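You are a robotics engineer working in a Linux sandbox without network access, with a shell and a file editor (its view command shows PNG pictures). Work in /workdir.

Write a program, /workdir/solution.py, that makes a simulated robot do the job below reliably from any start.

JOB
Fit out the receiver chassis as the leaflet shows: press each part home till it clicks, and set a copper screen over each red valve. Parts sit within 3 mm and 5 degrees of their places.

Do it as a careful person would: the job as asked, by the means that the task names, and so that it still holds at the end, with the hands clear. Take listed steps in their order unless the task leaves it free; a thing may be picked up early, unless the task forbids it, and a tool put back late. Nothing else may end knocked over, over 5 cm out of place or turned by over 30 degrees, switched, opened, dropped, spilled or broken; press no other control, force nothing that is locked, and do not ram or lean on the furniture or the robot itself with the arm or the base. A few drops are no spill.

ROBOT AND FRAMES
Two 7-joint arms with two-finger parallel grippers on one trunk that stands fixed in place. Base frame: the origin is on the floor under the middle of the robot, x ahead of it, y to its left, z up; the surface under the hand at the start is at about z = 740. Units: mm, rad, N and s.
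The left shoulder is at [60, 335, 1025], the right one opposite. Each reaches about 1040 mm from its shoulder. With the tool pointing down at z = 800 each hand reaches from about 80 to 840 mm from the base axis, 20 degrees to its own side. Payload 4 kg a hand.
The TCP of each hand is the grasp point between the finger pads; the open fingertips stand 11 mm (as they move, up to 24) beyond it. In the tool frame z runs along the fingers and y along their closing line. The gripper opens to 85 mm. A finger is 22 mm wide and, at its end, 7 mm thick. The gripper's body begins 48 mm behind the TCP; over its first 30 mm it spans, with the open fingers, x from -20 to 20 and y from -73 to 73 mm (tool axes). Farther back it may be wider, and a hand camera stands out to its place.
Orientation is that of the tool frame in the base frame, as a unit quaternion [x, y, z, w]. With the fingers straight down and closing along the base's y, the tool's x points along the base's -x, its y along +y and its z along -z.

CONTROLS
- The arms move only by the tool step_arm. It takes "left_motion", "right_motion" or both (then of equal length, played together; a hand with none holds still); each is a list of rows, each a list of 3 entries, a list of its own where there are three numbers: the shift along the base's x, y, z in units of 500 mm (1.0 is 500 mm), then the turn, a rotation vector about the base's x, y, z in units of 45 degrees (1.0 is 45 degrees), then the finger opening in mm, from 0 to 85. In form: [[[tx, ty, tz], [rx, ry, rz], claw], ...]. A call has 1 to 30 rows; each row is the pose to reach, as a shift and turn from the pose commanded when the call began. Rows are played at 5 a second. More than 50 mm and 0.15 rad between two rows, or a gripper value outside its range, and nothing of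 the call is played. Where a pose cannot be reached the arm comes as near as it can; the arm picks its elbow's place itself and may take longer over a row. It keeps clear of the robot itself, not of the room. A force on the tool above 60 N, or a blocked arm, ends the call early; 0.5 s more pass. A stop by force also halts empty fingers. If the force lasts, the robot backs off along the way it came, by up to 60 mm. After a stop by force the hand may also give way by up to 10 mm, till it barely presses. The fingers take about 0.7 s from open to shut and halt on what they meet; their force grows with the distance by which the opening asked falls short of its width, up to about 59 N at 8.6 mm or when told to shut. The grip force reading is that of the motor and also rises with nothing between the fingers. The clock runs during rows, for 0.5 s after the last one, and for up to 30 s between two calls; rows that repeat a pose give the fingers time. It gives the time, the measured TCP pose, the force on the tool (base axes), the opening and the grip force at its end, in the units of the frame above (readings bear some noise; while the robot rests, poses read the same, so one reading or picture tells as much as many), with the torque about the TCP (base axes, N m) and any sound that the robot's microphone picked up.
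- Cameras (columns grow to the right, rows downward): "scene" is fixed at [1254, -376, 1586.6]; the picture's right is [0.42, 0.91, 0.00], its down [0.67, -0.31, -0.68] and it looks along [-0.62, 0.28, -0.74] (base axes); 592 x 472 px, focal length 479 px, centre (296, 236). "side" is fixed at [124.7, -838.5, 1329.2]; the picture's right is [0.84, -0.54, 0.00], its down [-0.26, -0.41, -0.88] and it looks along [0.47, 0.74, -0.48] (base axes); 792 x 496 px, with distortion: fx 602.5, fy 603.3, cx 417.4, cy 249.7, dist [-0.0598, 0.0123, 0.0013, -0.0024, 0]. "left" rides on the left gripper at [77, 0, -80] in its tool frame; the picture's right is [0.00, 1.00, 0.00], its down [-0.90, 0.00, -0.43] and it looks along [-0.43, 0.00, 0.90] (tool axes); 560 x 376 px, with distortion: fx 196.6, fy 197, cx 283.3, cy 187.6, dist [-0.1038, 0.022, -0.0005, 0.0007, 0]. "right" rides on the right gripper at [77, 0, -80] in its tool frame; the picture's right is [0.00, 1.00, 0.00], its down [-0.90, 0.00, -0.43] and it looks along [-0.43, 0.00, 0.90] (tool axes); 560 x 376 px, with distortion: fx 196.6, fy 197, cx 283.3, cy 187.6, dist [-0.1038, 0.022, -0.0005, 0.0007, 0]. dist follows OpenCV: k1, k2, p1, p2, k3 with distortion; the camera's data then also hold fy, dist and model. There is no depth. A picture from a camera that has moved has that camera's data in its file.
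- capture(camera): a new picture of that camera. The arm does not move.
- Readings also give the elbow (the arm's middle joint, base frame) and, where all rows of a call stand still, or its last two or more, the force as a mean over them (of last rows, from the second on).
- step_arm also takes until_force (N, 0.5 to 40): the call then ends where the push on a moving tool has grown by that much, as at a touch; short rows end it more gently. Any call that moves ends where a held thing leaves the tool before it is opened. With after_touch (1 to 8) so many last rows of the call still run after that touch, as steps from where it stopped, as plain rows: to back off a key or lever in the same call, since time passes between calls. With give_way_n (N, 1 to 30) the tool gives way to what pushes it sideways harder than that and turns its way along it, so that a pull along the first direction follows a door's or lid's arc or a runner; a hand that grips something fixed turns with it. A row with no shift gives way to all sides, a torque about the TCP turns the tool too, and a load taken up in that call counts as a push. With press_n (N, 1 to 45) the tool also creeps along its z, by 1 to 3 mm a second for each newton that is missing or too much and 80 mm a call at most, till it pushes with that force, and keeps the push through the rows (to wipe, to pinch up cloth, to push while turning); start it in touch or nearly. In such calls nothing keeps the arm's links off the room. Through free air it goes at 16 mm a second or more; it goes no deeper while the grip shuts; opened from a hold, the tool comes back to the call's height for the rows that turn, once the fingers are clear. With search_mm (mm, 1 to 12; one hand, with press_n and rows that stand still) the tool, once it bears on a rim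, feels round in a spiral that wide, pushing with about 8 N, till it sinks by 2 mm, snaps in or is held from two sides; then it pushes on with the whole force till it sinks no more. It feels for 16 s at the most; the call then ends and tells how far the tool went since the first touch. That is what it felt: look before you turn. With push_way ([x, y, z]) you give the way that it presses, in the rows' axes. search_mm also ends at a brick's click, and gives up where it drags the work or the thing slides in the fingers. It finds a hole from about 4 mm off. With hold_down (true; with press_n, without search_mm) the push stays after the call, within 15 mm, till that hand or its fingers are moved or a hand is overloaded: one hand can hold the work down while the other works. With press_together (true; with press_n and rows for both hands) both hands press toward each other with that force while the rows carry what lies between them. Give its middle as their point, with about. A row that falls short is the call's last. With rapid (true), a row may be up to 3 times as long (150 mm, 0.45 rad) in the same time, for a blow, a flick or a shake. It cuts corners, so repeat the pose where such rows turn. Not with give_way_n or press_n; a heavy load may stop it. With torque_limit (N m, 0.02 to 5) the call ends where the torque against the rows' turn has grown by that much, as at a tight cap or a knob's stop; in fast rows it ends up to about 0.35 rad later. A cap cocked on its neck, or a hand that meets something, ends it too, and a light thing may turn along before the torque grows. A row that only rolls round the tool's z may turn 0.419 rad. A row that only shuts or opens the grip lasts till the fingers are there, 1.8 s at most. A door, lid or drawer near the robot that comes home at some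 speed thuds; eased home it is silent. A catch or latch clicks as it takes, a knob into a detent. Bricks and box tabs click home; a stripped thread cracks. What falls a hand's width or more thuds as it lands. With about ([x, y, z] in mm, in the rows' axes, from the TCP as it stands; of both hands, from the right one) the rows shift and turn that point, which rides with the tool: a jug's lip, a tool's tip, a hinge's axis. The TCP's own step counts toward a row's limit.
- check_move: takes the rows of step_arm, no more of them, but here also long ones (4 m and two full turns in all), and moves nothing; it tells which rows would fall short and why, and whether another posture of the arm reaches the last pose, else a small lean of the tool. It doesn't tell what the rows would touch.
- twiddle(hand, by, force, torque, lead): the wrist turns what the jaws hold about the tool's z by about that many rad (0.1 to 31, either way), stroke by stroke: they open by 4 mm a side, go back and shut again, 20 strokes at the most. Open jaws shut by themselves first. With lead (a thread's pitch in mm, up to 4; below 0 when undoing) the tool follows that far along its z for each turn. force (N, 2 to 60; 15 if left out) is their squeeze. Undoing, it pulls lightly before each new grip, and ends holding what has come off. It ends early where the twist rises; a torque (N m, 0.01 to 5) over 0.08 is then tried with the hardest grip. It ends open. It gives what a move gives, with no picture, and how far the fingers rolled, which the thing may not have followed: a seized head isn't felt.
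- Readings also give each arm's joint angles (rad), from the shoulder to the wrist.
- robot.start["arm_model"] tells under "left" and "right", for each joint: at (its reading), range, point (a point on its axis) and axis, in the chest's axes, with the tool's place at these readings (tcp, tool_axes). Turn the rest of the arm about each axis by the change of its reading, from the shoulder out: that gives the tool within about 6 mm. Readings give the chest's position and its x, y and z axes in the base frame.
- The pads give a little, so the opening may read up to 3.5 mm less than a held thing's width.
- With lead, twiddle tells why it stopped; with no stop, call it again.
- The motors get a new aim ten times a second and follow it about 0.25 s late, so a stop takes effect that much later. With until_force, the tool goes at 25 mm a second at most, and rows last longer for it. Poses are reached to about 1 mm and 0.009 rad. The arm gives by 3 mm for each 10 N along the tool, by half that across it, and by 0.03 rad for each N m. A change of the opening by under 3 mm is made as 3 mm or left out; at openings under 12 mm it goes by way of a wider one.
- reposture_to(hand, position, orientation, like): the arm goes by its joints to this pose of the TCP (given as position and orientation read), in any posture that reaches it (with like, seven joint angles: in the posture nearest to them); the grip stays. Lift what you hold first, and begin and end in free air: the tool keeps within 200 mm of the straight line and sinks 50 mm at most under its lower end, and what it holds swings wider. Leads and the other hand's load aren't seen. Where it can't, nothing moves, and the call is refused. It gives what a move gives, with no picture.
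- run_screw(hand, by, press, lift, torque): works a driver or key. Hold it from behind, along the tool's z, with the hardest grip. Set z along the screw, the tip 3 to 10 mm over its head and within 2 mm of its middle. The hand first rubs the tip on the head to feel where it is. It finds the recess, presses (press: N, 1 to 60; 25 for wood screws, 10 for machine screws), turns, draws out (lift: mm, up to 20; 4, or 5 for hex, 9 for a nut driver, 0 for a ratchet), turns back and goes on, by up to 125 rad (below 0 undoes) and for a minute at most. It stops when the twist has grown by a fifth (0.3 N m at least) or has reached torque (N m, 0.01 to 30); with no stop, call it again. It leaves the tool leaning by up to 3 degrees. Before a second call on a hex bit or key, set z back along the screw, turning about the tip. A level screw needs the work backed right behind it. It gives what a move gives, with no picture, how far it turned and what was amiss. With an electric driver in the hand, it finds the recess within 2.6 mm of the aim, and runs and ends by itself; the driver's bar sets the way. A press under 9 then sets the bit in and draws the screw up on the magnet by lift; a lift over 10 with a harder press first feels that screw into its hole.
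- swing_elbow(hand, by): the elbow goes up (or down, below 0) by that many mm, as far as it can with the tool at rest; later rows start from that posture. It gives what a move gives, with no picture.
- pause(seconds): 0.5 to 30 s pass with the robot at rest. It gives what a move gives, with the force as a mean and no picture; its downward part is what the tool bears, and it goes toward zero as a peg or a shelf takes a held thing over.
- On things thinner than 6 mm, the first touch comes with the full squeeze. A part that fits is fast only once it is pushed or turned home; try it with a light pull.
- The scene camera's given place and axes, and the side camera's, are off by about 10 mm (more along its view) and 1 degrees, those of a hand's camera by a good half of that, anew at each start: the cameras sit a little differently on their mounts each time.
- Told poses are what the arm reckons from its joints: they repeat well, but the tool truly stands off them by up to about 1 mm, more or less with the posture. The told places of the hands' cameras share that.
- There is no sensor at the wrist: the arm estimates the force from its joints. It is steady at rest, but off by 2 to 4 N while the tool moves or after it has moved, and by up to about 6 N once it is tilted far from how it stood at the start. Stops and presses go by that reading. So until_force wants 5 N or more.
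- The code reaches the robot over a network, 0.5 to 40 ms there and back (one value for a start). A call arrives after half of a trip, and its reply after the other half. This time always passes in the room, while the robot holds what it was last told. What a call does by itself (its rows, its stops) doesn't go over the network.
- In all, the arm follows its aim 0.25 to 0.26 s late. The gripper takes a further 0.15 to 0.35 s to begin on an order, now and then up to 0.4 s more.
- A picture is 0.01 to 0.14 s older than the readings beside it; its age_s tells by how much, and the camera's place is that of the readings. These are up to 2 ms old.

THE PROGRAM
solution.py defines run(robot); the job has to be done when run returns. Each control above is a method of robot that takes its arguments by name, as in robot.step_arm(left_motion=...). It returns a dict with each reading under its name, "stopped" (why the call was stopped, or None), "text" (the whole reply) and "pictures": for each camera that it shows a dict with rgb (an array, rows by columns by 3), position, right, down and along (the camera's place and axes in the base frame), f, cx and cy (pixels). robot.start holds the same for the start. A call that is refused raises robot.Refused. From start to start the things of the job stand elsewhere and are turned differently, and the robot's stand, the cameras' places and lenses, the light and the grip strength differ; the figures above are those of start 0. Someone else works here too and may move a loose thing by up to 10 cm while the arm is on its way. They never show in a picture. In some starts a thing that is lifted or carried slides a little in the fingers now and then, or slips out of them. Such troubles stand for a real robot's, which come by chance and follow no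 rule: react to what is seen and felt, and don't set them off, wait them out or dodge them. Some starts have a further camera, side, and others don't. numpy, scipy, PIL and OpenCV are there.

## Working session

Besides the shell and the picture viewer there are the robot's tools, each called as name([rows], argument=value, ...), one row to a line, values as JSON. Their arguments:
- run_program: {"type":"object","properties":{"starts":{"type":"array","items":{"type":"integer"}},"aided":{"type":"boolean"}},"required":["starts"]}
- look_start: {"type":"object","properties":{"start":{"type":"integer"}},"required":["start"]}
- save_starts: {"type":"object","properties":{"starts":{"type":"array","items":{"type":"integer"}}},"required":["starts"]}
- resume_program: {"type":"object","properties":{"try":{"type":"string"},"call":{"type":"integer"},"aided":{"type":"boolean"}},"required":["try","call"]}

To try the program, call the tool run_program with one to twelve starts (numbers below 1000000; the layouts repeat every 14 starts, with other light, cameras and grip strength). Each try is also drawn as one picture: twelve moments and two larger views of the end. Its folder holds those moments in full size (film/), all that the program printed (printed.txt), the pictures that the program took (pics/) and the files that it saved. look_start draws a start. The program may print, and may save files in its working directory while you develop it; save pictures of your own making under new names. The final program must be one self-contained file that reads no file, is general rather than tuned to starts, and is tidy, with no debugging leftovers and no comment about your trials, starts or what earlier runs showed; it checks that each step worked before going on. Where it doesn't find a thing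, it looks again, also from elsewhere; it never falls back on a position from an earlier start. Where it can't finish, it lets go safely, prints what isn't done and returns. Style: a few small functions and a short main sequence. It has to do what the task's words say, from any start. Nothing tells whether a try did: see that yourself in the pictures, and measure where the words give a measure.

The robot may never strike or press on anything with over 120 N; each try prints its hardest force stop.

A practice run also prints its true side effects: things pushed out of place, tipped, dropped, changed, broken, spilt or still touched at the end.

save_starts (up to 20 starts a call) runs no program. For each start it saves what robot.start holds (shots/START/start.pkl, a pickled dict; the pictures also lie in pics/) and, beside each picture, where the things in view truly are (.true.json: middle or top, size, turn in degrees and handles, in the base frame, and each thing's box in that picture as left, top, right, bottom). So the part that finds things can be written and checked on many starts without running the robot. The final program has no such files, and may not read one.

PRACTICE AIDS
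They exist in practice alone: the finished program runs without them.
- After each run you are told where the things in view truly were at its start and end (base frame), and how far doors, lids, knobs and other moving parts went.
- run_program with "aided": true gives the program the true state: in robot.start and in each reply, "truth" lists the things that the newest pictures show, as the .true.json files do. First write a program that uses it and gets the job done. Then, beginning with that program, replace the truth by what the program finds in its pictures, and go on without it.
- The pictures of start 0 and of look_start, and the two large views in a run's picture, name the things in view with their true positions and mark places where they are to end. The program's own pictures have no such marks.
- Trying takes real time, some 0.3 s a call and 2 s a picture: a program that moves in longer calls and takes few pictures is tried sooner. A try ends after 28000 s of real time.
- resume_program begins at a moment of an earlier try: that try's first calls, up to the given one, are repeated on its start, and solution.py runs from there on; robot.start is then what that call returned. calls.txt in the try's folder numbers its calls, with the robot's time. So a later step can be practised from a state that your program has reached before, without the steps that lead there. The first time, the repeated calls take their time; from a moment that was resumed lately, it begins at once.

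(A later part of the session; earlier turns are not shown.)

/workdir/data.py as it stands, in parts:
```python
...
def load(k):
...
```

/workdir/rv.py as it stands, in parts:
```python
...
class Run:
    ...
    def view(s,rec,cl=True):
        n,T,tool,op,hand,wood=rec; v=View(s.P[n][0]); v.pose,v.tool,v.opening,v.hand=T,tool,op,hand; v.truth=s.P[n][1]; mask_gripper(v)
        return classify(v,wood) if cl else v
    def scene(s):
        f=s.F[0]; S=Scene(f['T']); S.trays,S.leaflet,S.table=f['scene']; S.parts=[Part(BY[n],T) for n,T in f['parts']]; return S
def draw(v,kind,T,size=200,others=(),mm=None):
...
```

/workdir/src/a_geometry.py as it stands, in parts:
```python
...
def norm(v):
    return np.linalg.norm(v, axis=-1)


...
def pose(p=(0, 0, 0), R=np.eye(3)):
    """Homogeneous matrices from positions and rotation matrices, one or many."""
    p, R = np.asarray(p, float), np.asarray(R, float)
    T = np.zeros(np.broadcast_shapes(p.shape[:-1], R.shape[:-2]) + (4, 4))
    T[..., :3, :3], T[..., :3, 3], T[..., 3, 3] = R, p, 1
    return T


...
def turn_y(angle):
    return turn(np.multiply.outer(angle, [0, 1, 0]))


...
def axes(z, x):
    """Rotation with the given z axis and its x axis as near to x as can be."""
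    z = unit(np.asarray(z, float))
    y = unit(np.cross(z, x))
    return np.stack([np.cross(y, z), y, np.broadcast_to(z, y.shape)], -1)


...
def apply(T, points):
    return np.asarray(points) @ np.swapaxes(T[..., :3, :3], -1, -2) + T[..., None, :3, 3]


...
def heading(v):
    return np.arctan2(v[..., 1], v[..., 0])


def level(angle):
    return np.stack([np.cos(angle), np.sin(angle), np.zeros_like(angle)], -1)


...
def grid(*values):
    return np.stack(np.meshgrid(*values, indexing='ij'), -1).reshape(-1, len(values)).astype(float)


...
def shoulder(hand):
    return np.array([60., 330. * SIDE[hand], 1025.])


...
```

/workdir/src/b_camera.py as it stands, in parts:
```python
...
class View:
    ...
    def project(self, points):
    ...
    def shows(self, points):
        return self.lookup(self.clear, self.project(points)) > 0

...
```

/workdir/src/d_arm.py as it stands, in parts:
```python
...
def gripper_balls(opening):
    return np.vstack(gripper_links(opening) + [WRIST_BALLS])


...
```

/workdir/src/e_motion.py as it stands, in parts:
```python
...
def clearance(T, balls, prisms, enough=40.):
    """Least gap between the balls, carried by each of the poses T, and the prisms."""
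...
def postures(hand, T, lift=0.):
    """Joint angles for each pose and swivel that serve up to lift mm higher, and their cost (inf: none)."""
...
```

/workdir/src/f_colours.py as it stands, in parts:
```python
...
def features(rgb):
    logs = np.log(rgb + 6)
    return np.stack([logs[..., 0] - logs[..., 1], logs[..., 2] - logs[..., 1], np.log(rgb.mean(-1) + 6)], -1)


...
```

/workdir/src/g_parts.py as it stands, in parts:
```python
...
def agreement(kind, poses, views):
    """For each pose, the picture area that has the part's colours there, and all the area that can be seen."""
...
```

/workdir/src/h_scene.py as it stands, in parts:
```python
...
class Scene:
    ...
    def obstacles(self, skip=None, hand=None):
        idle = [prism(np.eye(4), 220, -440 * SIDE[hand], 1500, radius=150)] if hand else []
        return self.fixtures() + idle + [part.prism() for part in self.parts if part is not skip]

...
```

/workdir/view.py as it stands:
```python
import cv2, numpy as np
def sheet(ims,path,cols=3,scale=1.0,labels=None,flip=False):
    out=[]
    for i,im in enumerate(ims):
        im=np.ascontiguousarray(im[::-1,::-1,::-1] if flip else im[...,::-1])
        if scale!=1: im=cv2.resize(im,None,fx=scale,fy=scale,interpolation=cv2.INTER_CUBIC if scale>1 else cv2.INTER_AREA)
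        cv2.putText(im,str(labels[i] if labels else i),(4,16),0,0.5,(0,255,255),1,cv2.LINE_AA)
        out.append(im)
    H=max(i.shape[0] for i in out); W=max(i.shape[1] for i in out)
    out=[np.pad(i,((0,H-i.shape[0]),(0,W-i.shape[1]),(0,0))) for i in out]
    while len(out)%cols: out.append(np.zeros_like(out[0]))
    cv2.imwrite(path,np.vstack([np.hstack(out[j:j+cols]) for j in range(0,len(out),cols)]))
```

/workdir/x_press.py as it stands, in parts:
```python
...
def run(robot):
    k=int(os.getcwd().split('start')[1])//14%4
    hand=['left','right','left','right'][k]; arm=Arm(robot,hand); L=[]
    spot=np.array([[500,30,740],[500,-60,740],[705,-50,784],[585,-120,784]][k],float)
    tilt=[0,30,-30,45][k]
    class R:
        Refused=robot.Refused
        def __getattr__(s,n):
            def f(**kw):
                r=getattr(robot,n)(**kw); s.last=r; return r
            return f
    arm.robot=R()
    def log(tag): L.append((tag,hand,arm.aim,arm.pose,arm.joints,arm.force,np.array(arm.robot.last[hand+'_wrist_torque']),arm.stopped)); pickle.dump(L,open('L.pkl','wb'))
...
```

```bash
cd /workdir; export OMP_NUM_THREADS=1 OPENBLAS_NUM_THREADS=1; sed -i 's/\[\[500,30,740\],\[500,-60,740\],\[705,-50,784\],\[585,-120,784\]\]/[[470,30,740],[470,-60,740],[604,70,784],[604,-172,784]]/; s/tilt=\[0,30,-30,45\]/tilt=[0,30,-30,-45]/' x_press.py; cp x_press.py solution.py; python - <<'E'
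from rv import *
R=Run('009_start0'); S=R.scene()
for k in range(4):
  for tilt in (0,30,-30,45,-45):
    hand=['left','right','left','right'][k]; spot=np.array([[470,30,740],[470,-60,740],[604,70,784],[604,-172,784]][k],float)
    out=heading(spot-shoulder(hand)); Rm=axes(-UP,-level(out))@turn_y(np.radians(tilt))
    tool=pose(spot+UP*11*abs(np.sin(np.radians(tilt))),Rm)@pose(-24.4*UP); B=gripper_balls(0)
    print(k,tilt,clearance(tool,B[B[:,2]<0],S.obstacles()),postures(hand,tool,120)[1].min(),tool[:3,2]*10)
E
```

```text
0 0 26.463623046875 0.16000000000000003 [  0.   0. -10.]
0 30 18.70194435119629 inf [-4.   3.  -8.7]
0 -30 24.19927978515625 0.8219692403711923 [ 4.  -3.  -8.7]
0 45 -10.39339542388916 inf [-5.7  4.2 -7.1]
0 -45 11.22393798828125 inf [ 5.7 -4.2 -7.1]
1 0 26.463623046875 0.16000000000000003 [  0.   0. -10.]
1 30 18.770374298095703 inf [-4.2 -2.7 -8.7]
1 -30 24.19927978515625 1.152597973625208 [ 4.2  2.7 -8.7]
1 45 -1.5913944244384766 inf [-5.9 -3.9 -7.1]
1 -45 11.22393798828125 inf [ 5.9  3.9 -7.1]
2 0 22.853822708129883 0.6346364196861136 [  0.   0. -10.]
2 30 15.96148681640625 inf [-4.5  2.2 -8.7]
2 -30 15.475406646728516 0.16000000000000003 [ 4.5 -2.2 -8.7]
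2 45 -3.80999755859375 inf [-6.4  3.  -7.1]
2 -45 11.162353515625 0.4805048585773448 [ 6.4 -3.  -7.1]
3 0 22.664342880249023 0.16310618284776512 [  0.   0. -10.]
3 30 18.219961166381836 inf [-4.8 -1.4 -8.7]
3 -30 14.770980834960938 0.16000000000000003 [ 4.8  1.4 -8.7]
3 45 13.86236572265625 inf [-6.8 -2.  -7.1]
3 -45 9.251958847045898 1.0306903730878894 [ 6.8  2.  -7.1]
```

```bash
cd /workdir; sed -i 's/tilt=\[0,30,-30,-45\]/tilt=[0,-30,0,-45]/' x_press.py; cp x_press.py solution.py
```

```text
(no output)
```

run_program(starts=[0,14,28,42], aided=true)

```text
start 0: the program ran to its end; ended at 38 s after 30 calls; force stops 0; side effects: none; picture: runs/010_start0/film.png
truly, at the start (base frame, mm): copper screen middle [576.0, 466.0, 777.0], turned 17.0 degrees; copper screen middle [790.0, -95.0, 777.0], turned -154.0 degrees; green coil middle [731.0, 169.0, 763.0], turned -134.0 degrees; blue coil middle [570.0, 367.0, 763.0], turned 173.0 degrees; red valve middle [682.0, 275.0, 763.0], turned -1.0 degrees; red valve middle [627.0, 200.0, 790.0], turned -90.0 degrees; gold valve middle [534.0, -353.0, 763.0], turned -11.0 degrees; clear valve middle [661.0, 476.0, 755.0], turned 126.0 degrees; clear valve middle [585.0, -462.0, 763.0], turned 108.0 degrees; square filter can middle [627.0, 275.0, 782.0], turned -90.0 degrees; square filter can middle [627.0, -375.0, 782.0], turned -90.0 degrees; smoothing capacitor middle [869.0, -417.0, 755.0], turned 11.0 degrees; smoothing capacitor middle [477.0, -201.0, 755.0], turned 108.0 degrees; large knob middle [797.0, 44.0, 751.0], turned 148.0 degrees; small knob middle [766.0, 373.0, 759.0], turned -175.0 degrees; small knob middle [735.0, -527.0, 751.0], turned -36.0 degrees
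truly, at the end (base frame, mm): copper screen middle [576.0, 466.0, 777.0], turned 17.0 degrees; copper screen middle [790.0, -95.0, 777.0], turned -154.0 degrees; green coil middle [731.0, 169.0, 763.0], turned -134.0 degrees; blue coil middle [570.0, 367.0, 763.0], turned 173.0 degrees; red valve middle [682.0, 275.0, 763.0], turned -1.0 degrees; red valve middle [627.0, 200.0, 790.0], turned -90.0 degrees; gold valve middle [534.0, -353.0, 763.0], turned -11.0 degrees; clear valve middle [661.0, 476.0, 755.0], turned 126.0 degrees; clear valve middle [585.0, -462.0, 763.0], turned 108.0 degrees; square filter can middle [627.0, 275.0, 782.0], turned -90.0 degrees; square filter can middle [627.0, -375.0, 782.0], turned -90.0 degrees; smoothing capacitor middle [869.0, -417.0, 755.0], turned 11.0 degrees; smoothing capacitor middle [477.0, -201.0, 755.0], turned 108.0 degrees; large knob middle [797.0, 44.0, 751.0], turned 148.0 degrees; small knob middle [766.0, 373.0, 759.0], turned -175.0 degrees; small knob middle [735.0, -527.0, 751.0], turned -36.0 degrees
time_s: 30.2
left_position: [469.8, 29.3, 764.2]
left_orientation: [0.302, 0.953, 0.008, 0.004]
left_wrist_force: [0.1, 1.0, 23.9]
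left_mean force: [-1.4, 2.14, 21.25]
left_wrist_torque: [0.08, -0.01, 0.11]
left_grip_width: 0.0
left_finger_force: 46.9
left_joint angles: [0.112, 1.082, -0.988, 1.606,

start 14: the program ran to its end; ended at 42 s after 30 calls; force stops 0; side effects: none; picture: runs/010_start14/film.png
truly, at the start (base frame, mm): copper screen middle [576.0, 466.0, 777.0], turned 17.0 degrees; copper screen middle [790.0, -95.0, 777.0], turned -154.0 degrees; green coil middle [731.0, 169.0, 763.0], turned -134.0 degrees; blue coil middle [570.0, 367.0, 763.0], turned 173.0 degrees; red valve middle [682.0, 275.0, 763.0], turned -1.0 degrees; red valve middle [627.0, 200.0, 790.0], turned -90.0 degrees; gold valve middle [534.0, -353.0, 763.0], turned -11.0 degrees; clear valve middle [661.0, 476.0, 755.0], turned 126.0 degrees; clear valve middle [585.0, -462.0, 763.0], turned 108.0 degrees; square filter can middle [627.0, 275.0, 782.0], turned -90.0 degrees; square filter can middle [627.0, -375.0, 782.0], turned -90.0 degrees; smoothing capacitor middle [869.0, -417.0, 755.0], turned 11.0 degrees; smoothing capacitor middle [477.0, -201.0, 755.0], turned 108.0 degrees; large knob middle [797.0, 44.0, 751.0], turned 148.0 degrees; small knob middle [766.0, 373.0, 759.0], turned -175.0 degrees; small knob middle [735.0, -527.0, 751.0], turned -36.0 degrees
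truly, at the end (base frame, mm): copper screen middle [576.0, 466.0, 777.0], turned 17.0 degrees; copper screen middle [790.0, -95.0, 777.0], turned -154.0 degrees; green coil middle [731.0, 169.0, 763.0], turned -134.0 degrees; blue coil middle [570.0, 367.0, 763.0], turned 173.0 degrees; red valve middle [682.0, 275.0, 763.0], turned -1.0 degrees; red valve middle [627.0, 200.0, 790.0], turned -90.0 degrees; gold valve middle [534.0, -353.0, 763.0], turned -11.0 degrees; clear valve middle [661.0, 476.0, 755.0], turned 126.0 degrees; clear valve middle [585.0, -462.0, 763.0], turned 108.0 degrees; square filter can middle [627.0, 275.0, 782.0], turned -90.0 degrees; square filter can middle [627.0, -375.0, 782.0], turned -90.0 degrees; smoothing capacitor middle [869.0, -417.0, 755.0], turned 11.0 degrees; smoothing capacitor middle [477.0, -201.0, 755.0], turned 108.0 degrees; large knob middle [797.0, 44.0, 751.0], turned 148.0 degrees; small knob middle [766.0, 373.0, 759.0], turned -175.0 degrees; small knob middle [735.0, -527.0, 751.0], turned -36.0 degrees
time_s: 33.8
left_position: [300.0, 480.5, 1040.1]
left_orientation: [-0.551, 0.813, -0.016, 0.189]
left_wrist_force: [1.1, 0.5, 0.7]
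left_mean force: [1.11, 0.39, 0.7]
left_wrist_torque: [-0.05, 0.1, -0.22]
left_grip_width: 85.1
left_finger_force: 0.0
left_joint angles: [-1.868, 0.833, -2.354, 2.18

start 28: the program ran to its end; ended at 39 s after 30 calls; force stops 0; side effects: none; picture: runs/010_start28/film.png
truly, at the start (base frame, mm): copper screen middle [576.0, 466.0, 777.0], turned 17.0 degrees; copper screen middle [790.0, -95.0, 777.0], turned -154.0 degrees; green coil middle [731.0, 169.0, 763.0], turned -134.0 degrees; blue coil middle [570.0, 367.0, 763.0], turned 173.0 degrees; red valve middle [682.0, 275.0, 763.0], turned -1.0 degrees; red valve middle [627.0, 200.0, 790.0], turned -90.0 degrees; gold valve middle [534.0, -353.0, 763.0], turned -11.0 degrees; clear valve middle [661.0, 476.0, 755.0], turned 126.0 degrees; clear valve middle [585.0, -462.0, 763.0], turned 108.0 degrees; square filter can middle [627.0, 275.0, 782.0], turned -90.0 degrees; square filter can middle [627.0, -375.0, 782.0], turned -90.0 degrees; smoothing capacitor middle [869.0, -417.0, 755.0], turned 11.0 degrees; smoothing capacitor middle [477.0, -201.0, 755.0], turned 108.0 degrees; large knob middle [797.0, 44.0, 751.0], turned 148.0 degrees; small knob middle [766.0, 373.0, 759.0], turned -175.0 degrees; small knob middle [735.0, -527.0, 751.0], turned -36.0 degrees
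truly, at the end (base frame, mm): copper screen middle [576.0, 466.0, 777.0], turned 17.0 degrees; copper screen middle [790.0, -95.0, 777.0], turned -154.0 degrees; green coil middle [731.0, 169.0, 763.0], turned -134.0 degrees; blue coil middle [570.0, 367.0, 763.0], turned 173.0 degrees; red valve middle [682.0, 275.0, 763.0], turned -1.0 degrees; red valve middle [627.0, 200.0, 790.0], turned -90.0 degrees; gold valve middle [534.0, -353.0, 763.0], turned -11.0 degrees; clear valve middle [661.0, 476.0, 755.0], turned 126.0 degrees; clear valve middle [585.0, -462.0, 763.0], turned 108.0 degrees; square filter can middle [627.0, 275.0, 782.0], turned -90.0 degrees; square filter can middle [627.0, -375.0, 782.0], turned -90.0 degrees; smoothing capacitor middle [869.0, -417.0, 755.0], turned 11.0 degrees; smoothing capacitor middle [477.0, -201.0, 755.0], turned 108.0 degrees; large knob middle [797.0, 44.0, 751.0], turned 148.0 degrees; small knob middle [766.0, 373.0, 759.0], turned -175.0 degrees; small knob middle [735.0, -527.0, 751.0], turned -36.0 degrees
time_s: 30.3
left_position: [604.1, 70.3, 808.4]
left_orientation: [0.214, 0.977, 0.002, -0.003]
left_wrist_force: [-1.7, 1.9, 25.5]
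left_mean force: [-2.76, 1.99, 20.68]
left_wrist_torque: [-0.18, 0.13, 0.02]
left_grip_width: 0.0
left_finger_force: 42.0
left_joint angles: [0.058, 1.124, -0.944, 1.1

start 42: the program ran to its end; ended at 43 s after 30 calls; force stops 0; side effects: none; picture: runs/010_start42/film.png
truly, at the start (base frame, mm): copper screen middle [576.0, 466.0, 777.0], turned 17.0 degrees; copper screen middle [790.0, -95.0, 777.0], turned -154.0 degrees; green coil middle [731.0, 169.0, 763.0], turned -134.0 degrees; blue coil middle [570.0, 367.0, 763.0], turned 173.0 degrees; red valve middle [682.0, 275.0, 763.0], turned -1.0 degrees; red valve middle [627.0, 200.0, 790.0], turned -90.0 degrees; gold valve middle [534.0, -353.0, 763.0], turned -11.0 degrees; clear valve middle [661.0, 476.0, 755.0], turned 126.0 degrees; clear valve middle [585.0, -462.0, 763.0], turned 108.0 degrees; square filter can middle [627.0, 275.0, 782.0], turned -90.0 degrees; square filter can middle [627.0, -375.0, 782.0], turned -90.0 degrees; smoothing capacitor middle [869.0, -417.0, 755.0], turned 11.0 degrees; smoothing capacitor middle [477.0, -201.0, 755.0], turned 108.0 degrees; large knob middle [797.0, 44.0, 751.0], turned 148.0 degrees; small knob middle [766.0, 373.0, 759.0], turned -175.0 degrees; small knob middle [735.0, -527.0, 751.0], turned -36.0 degrees
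truly, at the end (base frame, mm): copper screen middle [576.0, 466.0, 777.0], turned 17.0 degrees; copper screen middle [790.0, -95.0, 777.0], turned -154.0 degrees; green coil middle [731.0, 169.0, 763.0], turned -134.0 degrees; blue coil middle [570.0, 367.0, 763.0], turned 173.0 degrees; red valve middle [682.0, 275.0, 763.0], turned -1.0 degrees; red valve middle [627.0, 200.0, 790.0], turned -90.0 degrees; gold valve middle [534.0, -353.0, 763.0], turned -11.0 degrees; clear valve middle [661.0, 476.0, 755.0], turned 126.0 degrees; clear valve middle [585.0, -462.0, 763.0], turned 108.0 degrees; square filter can middle [627.0, 275.0, 782.0], turned -90.0 degrees; square filter can middle [627.0, -375.0, 782.0], turned -90.0 degrees; smoothing capacitor middle [869.0, -417.0, 755.0], turned 11.0 degrees; smoothing capacitor middle [477.0, -201.0, 755.0], turned 108.0 degrees; large knob middle [797.0, 44.0, 751.0], turned 148.0 degrees; small knob middle [766.0, 373.0, 759.0], turned -175.0 degrees; small knob middle [735.0, -527.0, 751.0], turned -36.0 degrees
time_s: 34.5
left_position: [299.5, 480.3, 1039.8]
left_orientation: [-0.548, 0.814, -0.014, 0.192]
left_wrist_force: [-1.7, -0.1, 0.3]
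left_mean force: [-1.64, -0.01, 0.24]
left_wrist_torque: [-0.14, -0.08, 0.09]
left_grip_width: 85.1
left_finger_force: 0.0
left_joint angles: [-1.874, 0.827, -2.358
```

```bash
cd /workdir; export OMP_NUM_THREADS=1 OPENBLAS_NUM_THREADS=1; cat > t17.py <<'E'
from rv import *
np.set_printoptions(precision=2)
for k in (0,14,42):
    L=pickle.load(open(f'runs/010_start{k}/L.pkl','rb')); A0=L[1][3]; print(k)
    for tag,hand,aim,P,q,F,M,st in L:
        rv=lambda A:Rotation.from_matrix(A[:3,:3]@A0[:3,:3].T).as_rotvec()*100
        print(f'{tag:6s}',(aim[:3,3]-A0[:3,3]).round(1),rv(aim).round(1),'|',(P[:3,3]-A0[:3,3]).round(1),rv(P).round(1),'F',F,M,st and st[:20])
E
python t17.py
```

```text
0
free   [0.4 0.4 8.2] [-0.4 -0.1 -0.1] | [0.  0.1 8.1] [ 0.2 -0.1 -0.2] F [ 0.3 -0.1  1.5] [-0.07  0.01  0.27] None
touch  [0. 0. 0.] [0. 0. 0.] | [0. 0. 0.] [0. 0. 0.] F [0.2 1.6 0.6] [-0.11 -0.01  0.22] stopped in row 8 (le
push   [ 0.  0. -3.] [0. 0. 0.] | [ 0.   0.  -0.1] [-0.1 -0.2 -0. ] F [-1.5  1.6  5.7] [-0.14  0.02  0.23] None
push   [ 0.  0. -6.] [0. 0. 0.] | [ 0.   0.  -0.1] [-0.1 -0.2 -0. ] F [-2.3  4.3 11.8] [-0.1   0.07  0.22] None
push   [ 0.  0. -9.] [0. 0. 0.] | [ 0.   0.  -0.1] [-0.1 -0.2 -0. ] F [-3.9  4.3 17.4] [-0.09  0.13  0.25] None
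push   [  0.   0. -12.] [0. 0. 0.] | [ 0.   0.  -0.1] [-0.1 -0.4 -0. ] F [-4.8  6.9 23.3] [-0.03  0.14  0.21] None
push   [  2.   0. -12.] [0. 0. 0.] | [ 0.   0.  -0.1] [-0.1 -0.2 -0.3] F [-8.4  7.7 24.5] [-0.06  0.15  0.29] None
push   [ -2.   0. -12.] [0. 0. 0.] | [-0.1  0.  -0.1] [-0.2 -0.6 -0. ] F [-1.6  4.8 22.1] [0.   0.15 0.17] None
push   [ -4.   0. -12.] [0. 0. 0.] | [-0.1 -0.1 -0.1] [ 0.1 -0.9 -0. ] F [ 0.5  5.2 21.7] [0.03 0.15 0.15] None
push   [ -2.   2. -12.] [0. 0. 0.] | [-0.1  0.  -0.1] [-0.2 -0.8 -0. ] F [-0.4  2.5 21. ] [-0.03  0.17  0.19] None
push   [ -2.  -2. -12.] [0. 0. 0.] | [-0.1 -0.1 -0.1] [ 0.2 -0.7 -0. ] F [-2.4  8.4 23.4] [0.03 0.11 0.15] None
push   [  0.   0. -12.] [0. 0. 0.] | [ 0.  -0.1 -0.1] [ 0.1 -0.4 -0.2] F [-4.8  7.  23.1] [-0.03  0.15  0.2 ] None
turn   [  0.   0. -12.] [ 1.2  0.  -0. ] | [-0.1 -0.3 -0.1] [ 0.8 -0.7 -0.3] F [-5.7  5.7 23.6] [-0.09  0.04  0.24] None
turn   [  0.   0. -12.] [-0.   1.2 -0. ] | [ 0.2  0.1 -0.1] [-0.6  0.2 -0.3] F [-4.9  4.3 23.2] [0.13 0.11 0.19] None
turn   [  0.   0. -12.] [-0.  -0.   1.2] | [ 0.1  0.  -0.1] [-0.5 -0.3  0.6] F [-4.5  4.6 23.4] [0.21 0.25 0.18] None
turn   [  0.   0. -12.] [-1.2 -0.  -0. ] | [ 0.2  0.  -0.1] [-0.8  0.1  0. ] F [-4.9  3.7 23.3] [0.32 0.17 0.2 ] None
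turn   [  0.   0. -12.] [ 0.  -1.2  0. ] | [ 0.  -0.2 -0.1] [-0.1 -1.  -0. ] F [-5.2  4.7 22.8] [0.25 0.26 0.09] None
turn   [  0.   0. -12.] [-0.  -0.  -1.2] | [ 0.2 -0.2 -0.1] [-0.4 -0.1 -1.5] F [-5.4  3.5 23.7] [ 0.23  0.14 -0.14] None
push   [ 0.  0. -6.] [0. 0. 0.] | [ 0.3 -0.2 -0.1] [-0.3 -0.3 -0.6] F [-2.9  0.  11.9] [ 0.31  0.08 -0.04] None
back   [0. 0. 0.] [0. 0. 0.] | [ 0.8  1.  -0.2] [-0.4 -0.1 -0.2] F [-0.3  0.1  0.4] [ 0.02 -0.07  0.05] None
free   [0. 0. 3.] [0. 0. 0.] | [ 0.3 -0.2  3.3] [-0.3 -0.3 -0.2] F [ 0.2 -0.1 -0.5] [ 0.23  0.11 -0.06] None
both   [ 0.2 -0.3  0. ] [ 0.8 -1.3  1.6] | [ 0.2 -0.3  0. ] [ 0.8 -1.3  1.6] F [ 0.1  1.  23.9] [ 0.08 -0.01  0.11] None
free   [ 0.2 -0.3 25. ] [ 0.8 -1.3  1.6] | [-2.1  3.  12.1] [ 1.1 -1.2  2.1] F [-0.9  1.  -1. ] [-0.05 -0.09  0.03] None
free   [0. 0. 2.] [0. 0. 0.] | [-1.7  3.6  0.1] [-0.1 -0.2  0.6] F [-3.8  4.2 20.1] [ 0.03 -0.02  0.44] None
give   [  0.   0. -14.] [0. 0. 0.] | [-0.6  2.1  0.4] [6.  4.2 0.1] F [ 0.9 -1.  46.7] [-0.53 -0.39  0.14] None
free   [ 0.  0. 40.] [0. 0. 0.] | [-8.2 10.7 27.4] [8.4 7.8 0.1] F [-0.5  0.5 -1. ] [ 0.05 -0.2  -0.04] None
14
free   [ 0.2 -0.2  8.6] [ 0.2  0.5 -0. ] | [0.2 0.3 8.7] [0.2 0.1 0. ] F [-1.5  0.   0.3] [ 0.02 -0.23 -0.12] None
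touch  [0. 0. 0.] [0. 0. 0.] | [0. 0. 0.] [0. 0. 0.] F [-0.2 -0.3  0.3] [ 0.06 -0.24 -0.07] stopped in row 8 (ri
push   [ 0.  0. -3.] [0. 0. 0.] | [0.2 0.1 0. ] [ 0.2 -0.2  0.3] F [-1.1 -1.6  6.5] [ 0.06 -0.19 -0.08] None
push   [ 0.  0. -6.] [0. 0. 0.] | [ 0.1  0.1 -0.1] [ 0.3 -0.4  0.1] F [-2.3 -3.  12.8] [ 0.03 -0.16 -0.07] None
push   [ 0.  0. -9.] [0. 0. 0.] | [ 0.   0.1 -0.1] [ 0.2 -0.9  0.2] F [-3.6 -4.5 19.4] [ 0.   -0.16 -0.06] None
push   [  0.   0. -12.] [0. 0. 0.] | [ 0.   0.1 -0.1] [ 0.4 -0.8  0.3] F [-4.9 -5.7 25.6] [-0.01 -0.12 -0.08] None
push   [  2.   0. -12.] [0. 0. 0.] | [ 0.1  0.1 -0.1] [ 0.2 -0.4  0.5] F [-7.8 -6.2 26.8] [-0.02 -0.06 -0.12] None
push   [ -2.   0. -12.] [0. 0. 0.] | [-0.1  0.1 -0.1] [ 0.4 -1.2  0. ] F [-2.4 -5.1 24.2] [ 0.02 -0.22 -0.01] None
push   [ -4.   0. -12.] [0. 0. 0.] | [-0.2  0.1 -0.1] [ 0.4 -1.6  0.2] F [-1.1 -4.1 23.7] [ 0.07 -0.26 -0.04] None
push   [ -2.   2. -12.] [0. 0. 0.] | [ 0.   0.2 -0.1] [ 0.1 -0.8 -0.1] F [-2.9 -7.1 25.4] [-0.06 -0.26 -0.08] None
push   [ -2.  -2. -12.] [0. 0. 0.] | [ 0.   0.  -0.1] [ 0.8 -1.1 -0.1] F [-2.  -1.6 23.1] [ 0.07 -0.31 -0.16] None
push   [  0.   0. -12.] [0. 0. 0.] | [ 0.1  0.1 -0.1] [ 0.6 -0.5  0.2] F [-5.2 -5.4 25.5] [-0.03 -0.22 -0.15] None
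turn   [  0.   0. -12.] [1.2 0.  0. ] | [ 0.1 -0.1 -0.1] [ 1.3 -0.3  0.1] F [-5.6 -5.2 25.3] [-0.11 -0.21 -0.2 ] None
turn   [  0.   0. -12.] [-0.   1.2 -0. ] | [ 0.3  0.1 -0.1] [0.6 0.1 0.2] F [-5.7 -4.5 25.2] [-0.15 -0.21 -0.23] None
turn   [  0.   0. -12.] [-0.   0.   1.2] | [ 0.2  0.1 -0.1] [ 0.3 -0.   1.2] F [-5.4 -5.4 25.7] [-0.04 -0.1  -0.17] None
turn   [  0.   0. -12.] [-1.2 -0.   0. ] | [ 0.1  0.4 -0.1] [-0.6 -0.7  0.7] F [-5.2 -4.7 25.4] [-0.09 -0.14 -0.19] None
turn   [  0.   0. -12.] [ 0.  -1.2 -0. ] | [-0.1  0.2 -0.1] [ 0.2 -1.3 -0. ] F [-4.9 -5.6 25.6] [-0.09 -0.15 -0.09] None
turn   [  0.   0. -12.] [-0.   0.  -1.2] | [ 0.2  0.2 -0.1] [ 0.5 -0.5 -0.3] F [-4.9 -4.8 24.5] [-0.15 -0.22 -0.12] None
push   [ 0.  0. -6.] [0. 0. 0.] | [0.2 0.3 0. ] [ 0.1 -0.2 -0.2] F [-2.5 -2.1 12.1] [-0.09 -0.25 -0.14] None
back   [0. 0. 0.] [0. 0. 0.] | [0.2 0.3 0. ] [-0.   0.4 -0.4] F [-0.6  0.9  0.2] [-0.14 -0.34 -0.24] None
free   [0. 0. 3.] [0. 0. 0.] | [0.  0.4 3.1] [-0.   0.4 -0.4] F [-0.5  0.3 -0.6] [-0.07 -0.48 -0.23] None
both   [ 0.7 -0.1 -0.2] [0.8 0.4 0.7] | [ 0.7 -0.1 -0.2] [0.8 0.4 0.7] F [-1.8 -1.5 25.2] [-0.01 -0.36 -0.07] None
free   [ 0.7 -0.1 24.8] [0.8 0.4 0.7] | [-1.7 -2.2 11.8] [0.4 2.  0.5] F [-0.3  0.5 -1.4] [ 0.17 -0.2  -0.13] None
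free   [0. 0. 2.] [0. 0. 0.] | [-2.2 -2.2  0.1] [-0.7  1.   0.6] F [-3.4 -3.5 23.7] [-0.04  0.    0.02] None
give   [  0.   0. -14.] [0. 0. 0.] | [-1.1 -0.9 -0.1] [-5.1  5.3  0.4] F [ 0.6  0.2 49. ] [ 0.02 -0.26 -0.04] None
free   [ 0.  0. 40.] [0. 0. 0.] | [-8.7 -6.4 27.6] [-6.5  8.8 -0.1] F [-0.8  0.3 -2.2] [ 0.1  -0.19 -0.29] None
42
free   [ 0.  -0.2  9.5] [ 0.4 -0.1  0.2] | [0.2 0.3 9.6] [ 0.1 -0.2 -0.2] F [-0.6 -0.2  0.9] [ 0.28 -0.05  0.33] None
touch  [0. 0. 0.] [0. 0. 0.] | [0. 0. 0.] [0. 0. 0.] F [-1.5 -0.5  1.5] [ 0.35 -0.13  0.27] stopped in row 8 (ri
push   [ 0.  0. -3.] [0. 0. 0.] | [ 0.1 -0.1  0. ] [ 0.2 -0.6 -0.2] F [-3.  -1.2  6.8] [ 0.35 -0.13  0.26] None
push   [ 0.  0. -6.] [0. 0. 0.] | [ 0.  -0.1  0. ] [ 0.  -0.9 -0.2] F [-4.8 -2.1 12.2] [ 0.36 -0.16  0.23] None
push   [ 0.  0. -9.] [0. 0. 0.] | [ 0.  -0.1 -0.1] [ 0.3 -1.2 -0.2] F [-6.6 -3.2 17.8] [ 0.39 -0.16  0.21] None
push   [  0.   0. -12.] [0. 0. 0.] | [-0.1 -0.1 -0.1] [ 0.2 -1.7 -0. ] F [-7.9 -3.9 23. ] [ 0.39 -0.14  0.22] None
push   [  2.   0. -12.] [0. 0. 0.] | [-0.1 -0.1 -0.1] [ 0.  -1.5 -0.1] F [-11.2  -5.1  24.6] [ 0.35 -0.07  0.2 ] None
push   [ -2.   0. -12.] [0. 0. 0.] | [-0.2 -0.1 -0.1] [ 0.4 -2.1 -0.2] F [-4.3 -2.5 21.5] [ 0.39 -0.21  0.26] None
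push   [ -4.   0. -12.] [0. 0. 0.] | [-0.3 -0.1 -0.2] [ 0.3 -2.6 -0.3] F [-0.6 -2.6 20.3] [ 0.38 -0.29  0.3 ] None
push   [ -2.   2. -12.] [0. 0. 0.] | [-0.3  0.  -0.1] [-0.1 -2.2 -0.2] F [-4.  -5.1 22.3] [ 0.33 -0.23  0.29] None
push   [ -2.  -2. -12.] [0. 0. 0.] | [-0.2 -0.2 -0.1] [ 0.6 -2.1 -0.1] F [-4.   0.  21.1] [ 0.44 -0.21  0.18] None
push   [  0.   0. -12.] [0. 0. 0.] | [-0.1 -0.1 -0.1] [ 0.4 -1.7  0.1] F [-7.3 -3.7 23.3] [ 0.37 -0.15  0.25] None
turn   [  0.   0. -12.] [ 1.2  0.  -0. ] | [-0.2 -0.4 -0.2] [ 1.6 -2.4  0.1] F [-7.4 -4.4 23.1] [ 0.42 -0.11  0.16] None
turn   [  0.   0. -12.] [ 0.   1.2 -0. ] | [ 0.2 -0.2  0. ] [ 0.7 -0.4  0. ] F [-7.3 -3.9 22.5] [0.46 0.02 0.26] None
turn   [  0.   0. -12.] [-0.  -0.   1.2] | [ 0.1 -0.3 -0.1] [ 0.6 -1.8  1.7] F [-7.3 -4.1 22. ] [0.38 0.02 0.31] None
turn   [  0.   0. -12.] [-1.2 -0.  -0. ] | [ 0.   0.1 -0.1] [-0.4 -1.9  0.6] F [-7.2 -4.3 22.3] [ 0.48 -0.04  0.46] None
turn   [  0.   0. -12.] [ 0.  -1.2  0. ] | [-0.3 -0.1 -0.2] [ 0.3 -3.2  0.4] F [-7.1 -4.3 21.8] [0.56 0.   0.37] None
turn   [  0.   0. -12.] [-0.   0.  -1.2] | [ 0.1  0.  -0.1] [ 0.4 -1.4 -0.4] F [-7.2 -4.1 23.5] [ 0.44 -0.1   0.26] None
push   [ 0.  0. -6.] [0. 0. 0.] | [ 0.3  0.  -0.1] [ 0.4 -1.3  0.5] F [-3.8 -2.1 11.7] [ 0.33 -0.06  0.27] None
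back   [0. 0. 0.] [0. 0. 0.] | [-0.5 -0.2  0. ] [ 0.3 -0.4  0.5] F [-0.6 -0.8  1. ] [ 0.24 -0.07  0.33] None
free   [0. 0. 3.] [0. 0. 0.] | [ 0.1 -0.5  2.7] [ 0.3 -0.4  0.5] F [-0.7 -1.1  0.3] [ 0.37 -0.23  0.19] None
both   [-0.4 -0.7 -0.1] [ 1.6 -3.1  0.5] | [-0.4 -0.7 -0.1] [ 1.6 -3.1  0.5] F [-1.5 -1.2 25. ] [ 0.47 -0.31  0.07] None
free   [-0.4 -0.7 24.9] [ 1.6 -3.1  0.5] | [-3.4 -1.8 10.5] [ 1.  -0.3  0.4] F [-0.1 -0.7  1.3] [0.27 0.09 0.25] None
free   [0. 0. 2.] [0. 0. 0.] | [-2.8 -0.9  0.1] [-0.   0.7 -0.2] F [-5.7 -4.8 25.2] [0.34 0.08 0.35] None
give   [  0.   0. -14.] [0. 0. 0.] | [-4.2 -1.5 -0.4] [ 2.5 -5.4 -0.4] F [ 0.1  0.7 45.2] [ 0.46 -0.3   0.18] None
free   [ 0.  0. 40.] [0. 0. 0.] | [-12.1  -6.   26.5] [ 1.2  0.4 -0.4] F [-1.2 -0.9  1. ] [0.19 0.   0.14] None
```

```bash
cd /workdir
export OMP_NUM_THREADS=1 OPENBLAS_NUM_THREADS=1; cat > t18.py <<'E'
from rv import *
ims=[];lab=[]
for n in ('009_start0','009_start1','009_start105'):
    R=Run(n)
    for f in R.F:
        if f['tag']=='close' and f['kind']=='square can':
            v=R.view(f['views'][-1]); m,s=agreement(CAN,f['T'],[v]); ims.append(draw(v,CAN,f['T'],size=190,mm=100)); lab.append(f"{n[9:]} {f['t']:.0f} {m/s:.2f}")
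ims=ims[:11];lab=lab[:11]
R=Run('009_start0'); c=np.array([644,-21,808.]); k=0
for f in R.F:
    if f['t']>985 and f['tag']=='seat':
        v=R.view(f['views'][-1])
        if v.shows(c+CUBE*15).all() and k<3: k+=1; ims.append(draw(v,CAN,pose(c-CAN.middle+[500,0,0])@pose([-500,0,0]),size=190,mm=110)); lab.append('lying')
sheet(ims,'tmp/a.png',7,labels=lab)
E
python t18.py
```

```text
(no output)
```

View /workdir/tmp/a.png

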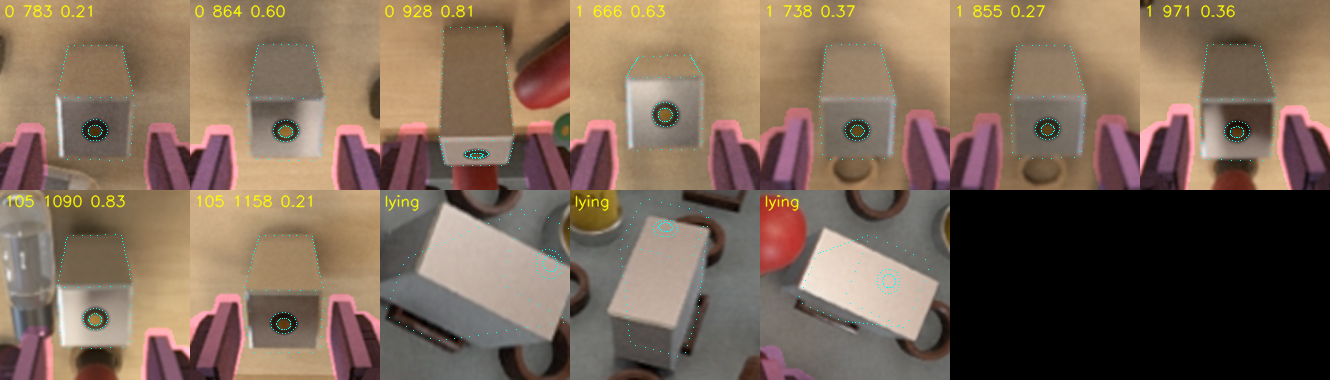

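```bash
cd /workdir; export OMP_NUM_THREADS=1 OPENBLAS_NUM_THREADS=1; cp -r src tmp/src_v1; cat > t19.py <<'E'
from rv import *
np.set_printoptions(precision=2)
A=[]
pts=np.r_[grid([-11,11],[-11,0,11],[66]),grid([0],[-11,11],[66])]
for n in ('009_start0','009_start1','009_start105'):
    R=Run(n); S=R.scene(); L=[(f['T'],r) for f in R.F if f['kind']=='square can' and f['tag']=='close' for r in f['views']]
    L+=[(p.pose,r) for p in S.parts if p.kind is CAN for r in R.F[0]['views']]
    for T,r in L:
        v=R.view(r,False); P=apply(T,pts)
        if v.shows(P).all() and norm(v.eye-P[0])<330:
            u=v.project(P).round().astype(int); A.append(features(cv2.GaussianBlur(v.rgb,(0,0),.6)[u[:,1],u[:,0]])-r[5])
A=np.vstack(A); print(len(A),np.percentile(A,[2,10,50,90,98],0),A.mean(0),A.std(0),np.corrcoef(A.T))
E
python t19.py; cat t6.py | head -20; cat t10.py
```

```text
320 [[-0.29  0.28 -0.62]
 [-0.27  0.32 -0.34]
 [-0.23  0.36  0.23]
 [-0.17  0.42  0.56]
 [-0.12  0.45  0.61]] [-0.22  0.37  0.17] [0.04 0.04 0.35] [[ 1.   -0.68 -0.73]
 [-0.68  1.    0.76]
 [-0.73  0.76  1.  ]]
from data import *
from f_colours import *
PAL=np.array([(120,90,60),(190,170,120),(80,130,150),(0,0,0),(90,30,30),(255,0,0),(0,200,0),(0,0,255),(255,255,0),(190,150,0),(220,90,60),(255,140,0),(255,255,255),(160,160,200),(255,0,255)],np.uint8)
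def prep(k):
    V,C,truth,cor,ok,D=load(k)
    for h in cor:
        vs=[v for v in V if v.hand==h]; w=wood_tone(vs,C)
        for v in vs: v.wood=w; classify(v,w)
    return V,C,truth
if __name__=='__main__':
  ims=[]
  for k in (100,103,106,109):
    t=time.time(); V,C,truth=prep(k); print(time.time()-t,V[0].wood,V[-1].wood,[wood_tone([v],C)[2].round(2) for v in V])
    for i in(4,7,13): ims+=[np.vstack([V[i].rgb.astype(np.uint8),PAL[V[i].chances.argmax(0)]])]
  sheet(ims,'tmp/a.png',6,scale=0.6)
from t8 import *
from i_plan import *
def scene_of(a):
    k,R,M,(C,trays,leaf,table)=a
    S=Scene(C); S.trays,S.leaflet,S.table=trays,leaf,table; S.parts=[Part(BY[r[0]],r[1]) for r in R]; return S
def one(a):
    S=scene_of(a); s=''; t0=time.time(); hands=[h for h in SIDE if norm(shoulder(h)-S.chassis[:3,3])<900]
    for pl in PLACES:
        goal=S.seat(pl); s+=' '
        for _ in range(5):
            m=next_move(hands,S,[p for p in S.loose() if p.kind is pl.kind],goal)
            if m is None: s+=f'[{pl.kind.name}]'; break
            G=m.grasp; S.busy_hand=m.hand
            s+=f'{m.hand[0]}'+('E' if abs(G[2,1])>.9 else f'{np.degrees(np.arccos(-G[2,2]))*(1 if G[2,0]>=0 else -1):.0f}')+f'/{m.cost:.1f}'
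            m.part.pose=m.goal
            if m.goal is goal: m.part.place=pl; break
            m.part.detours+=1; s+='N>' if m.part.kind is not pl.kind else '^>' if m.goal[2,2]>.9 else '>'
    print(a[0],f'{time.time()-t0:.0f}s',s,flush=True)
if __name__=='__main__':
    from multiprocessing import Pool
    with Pool(2) as P: P.map(one,pickle.load(open('tmp/fits.pkl','rb')),1)
```

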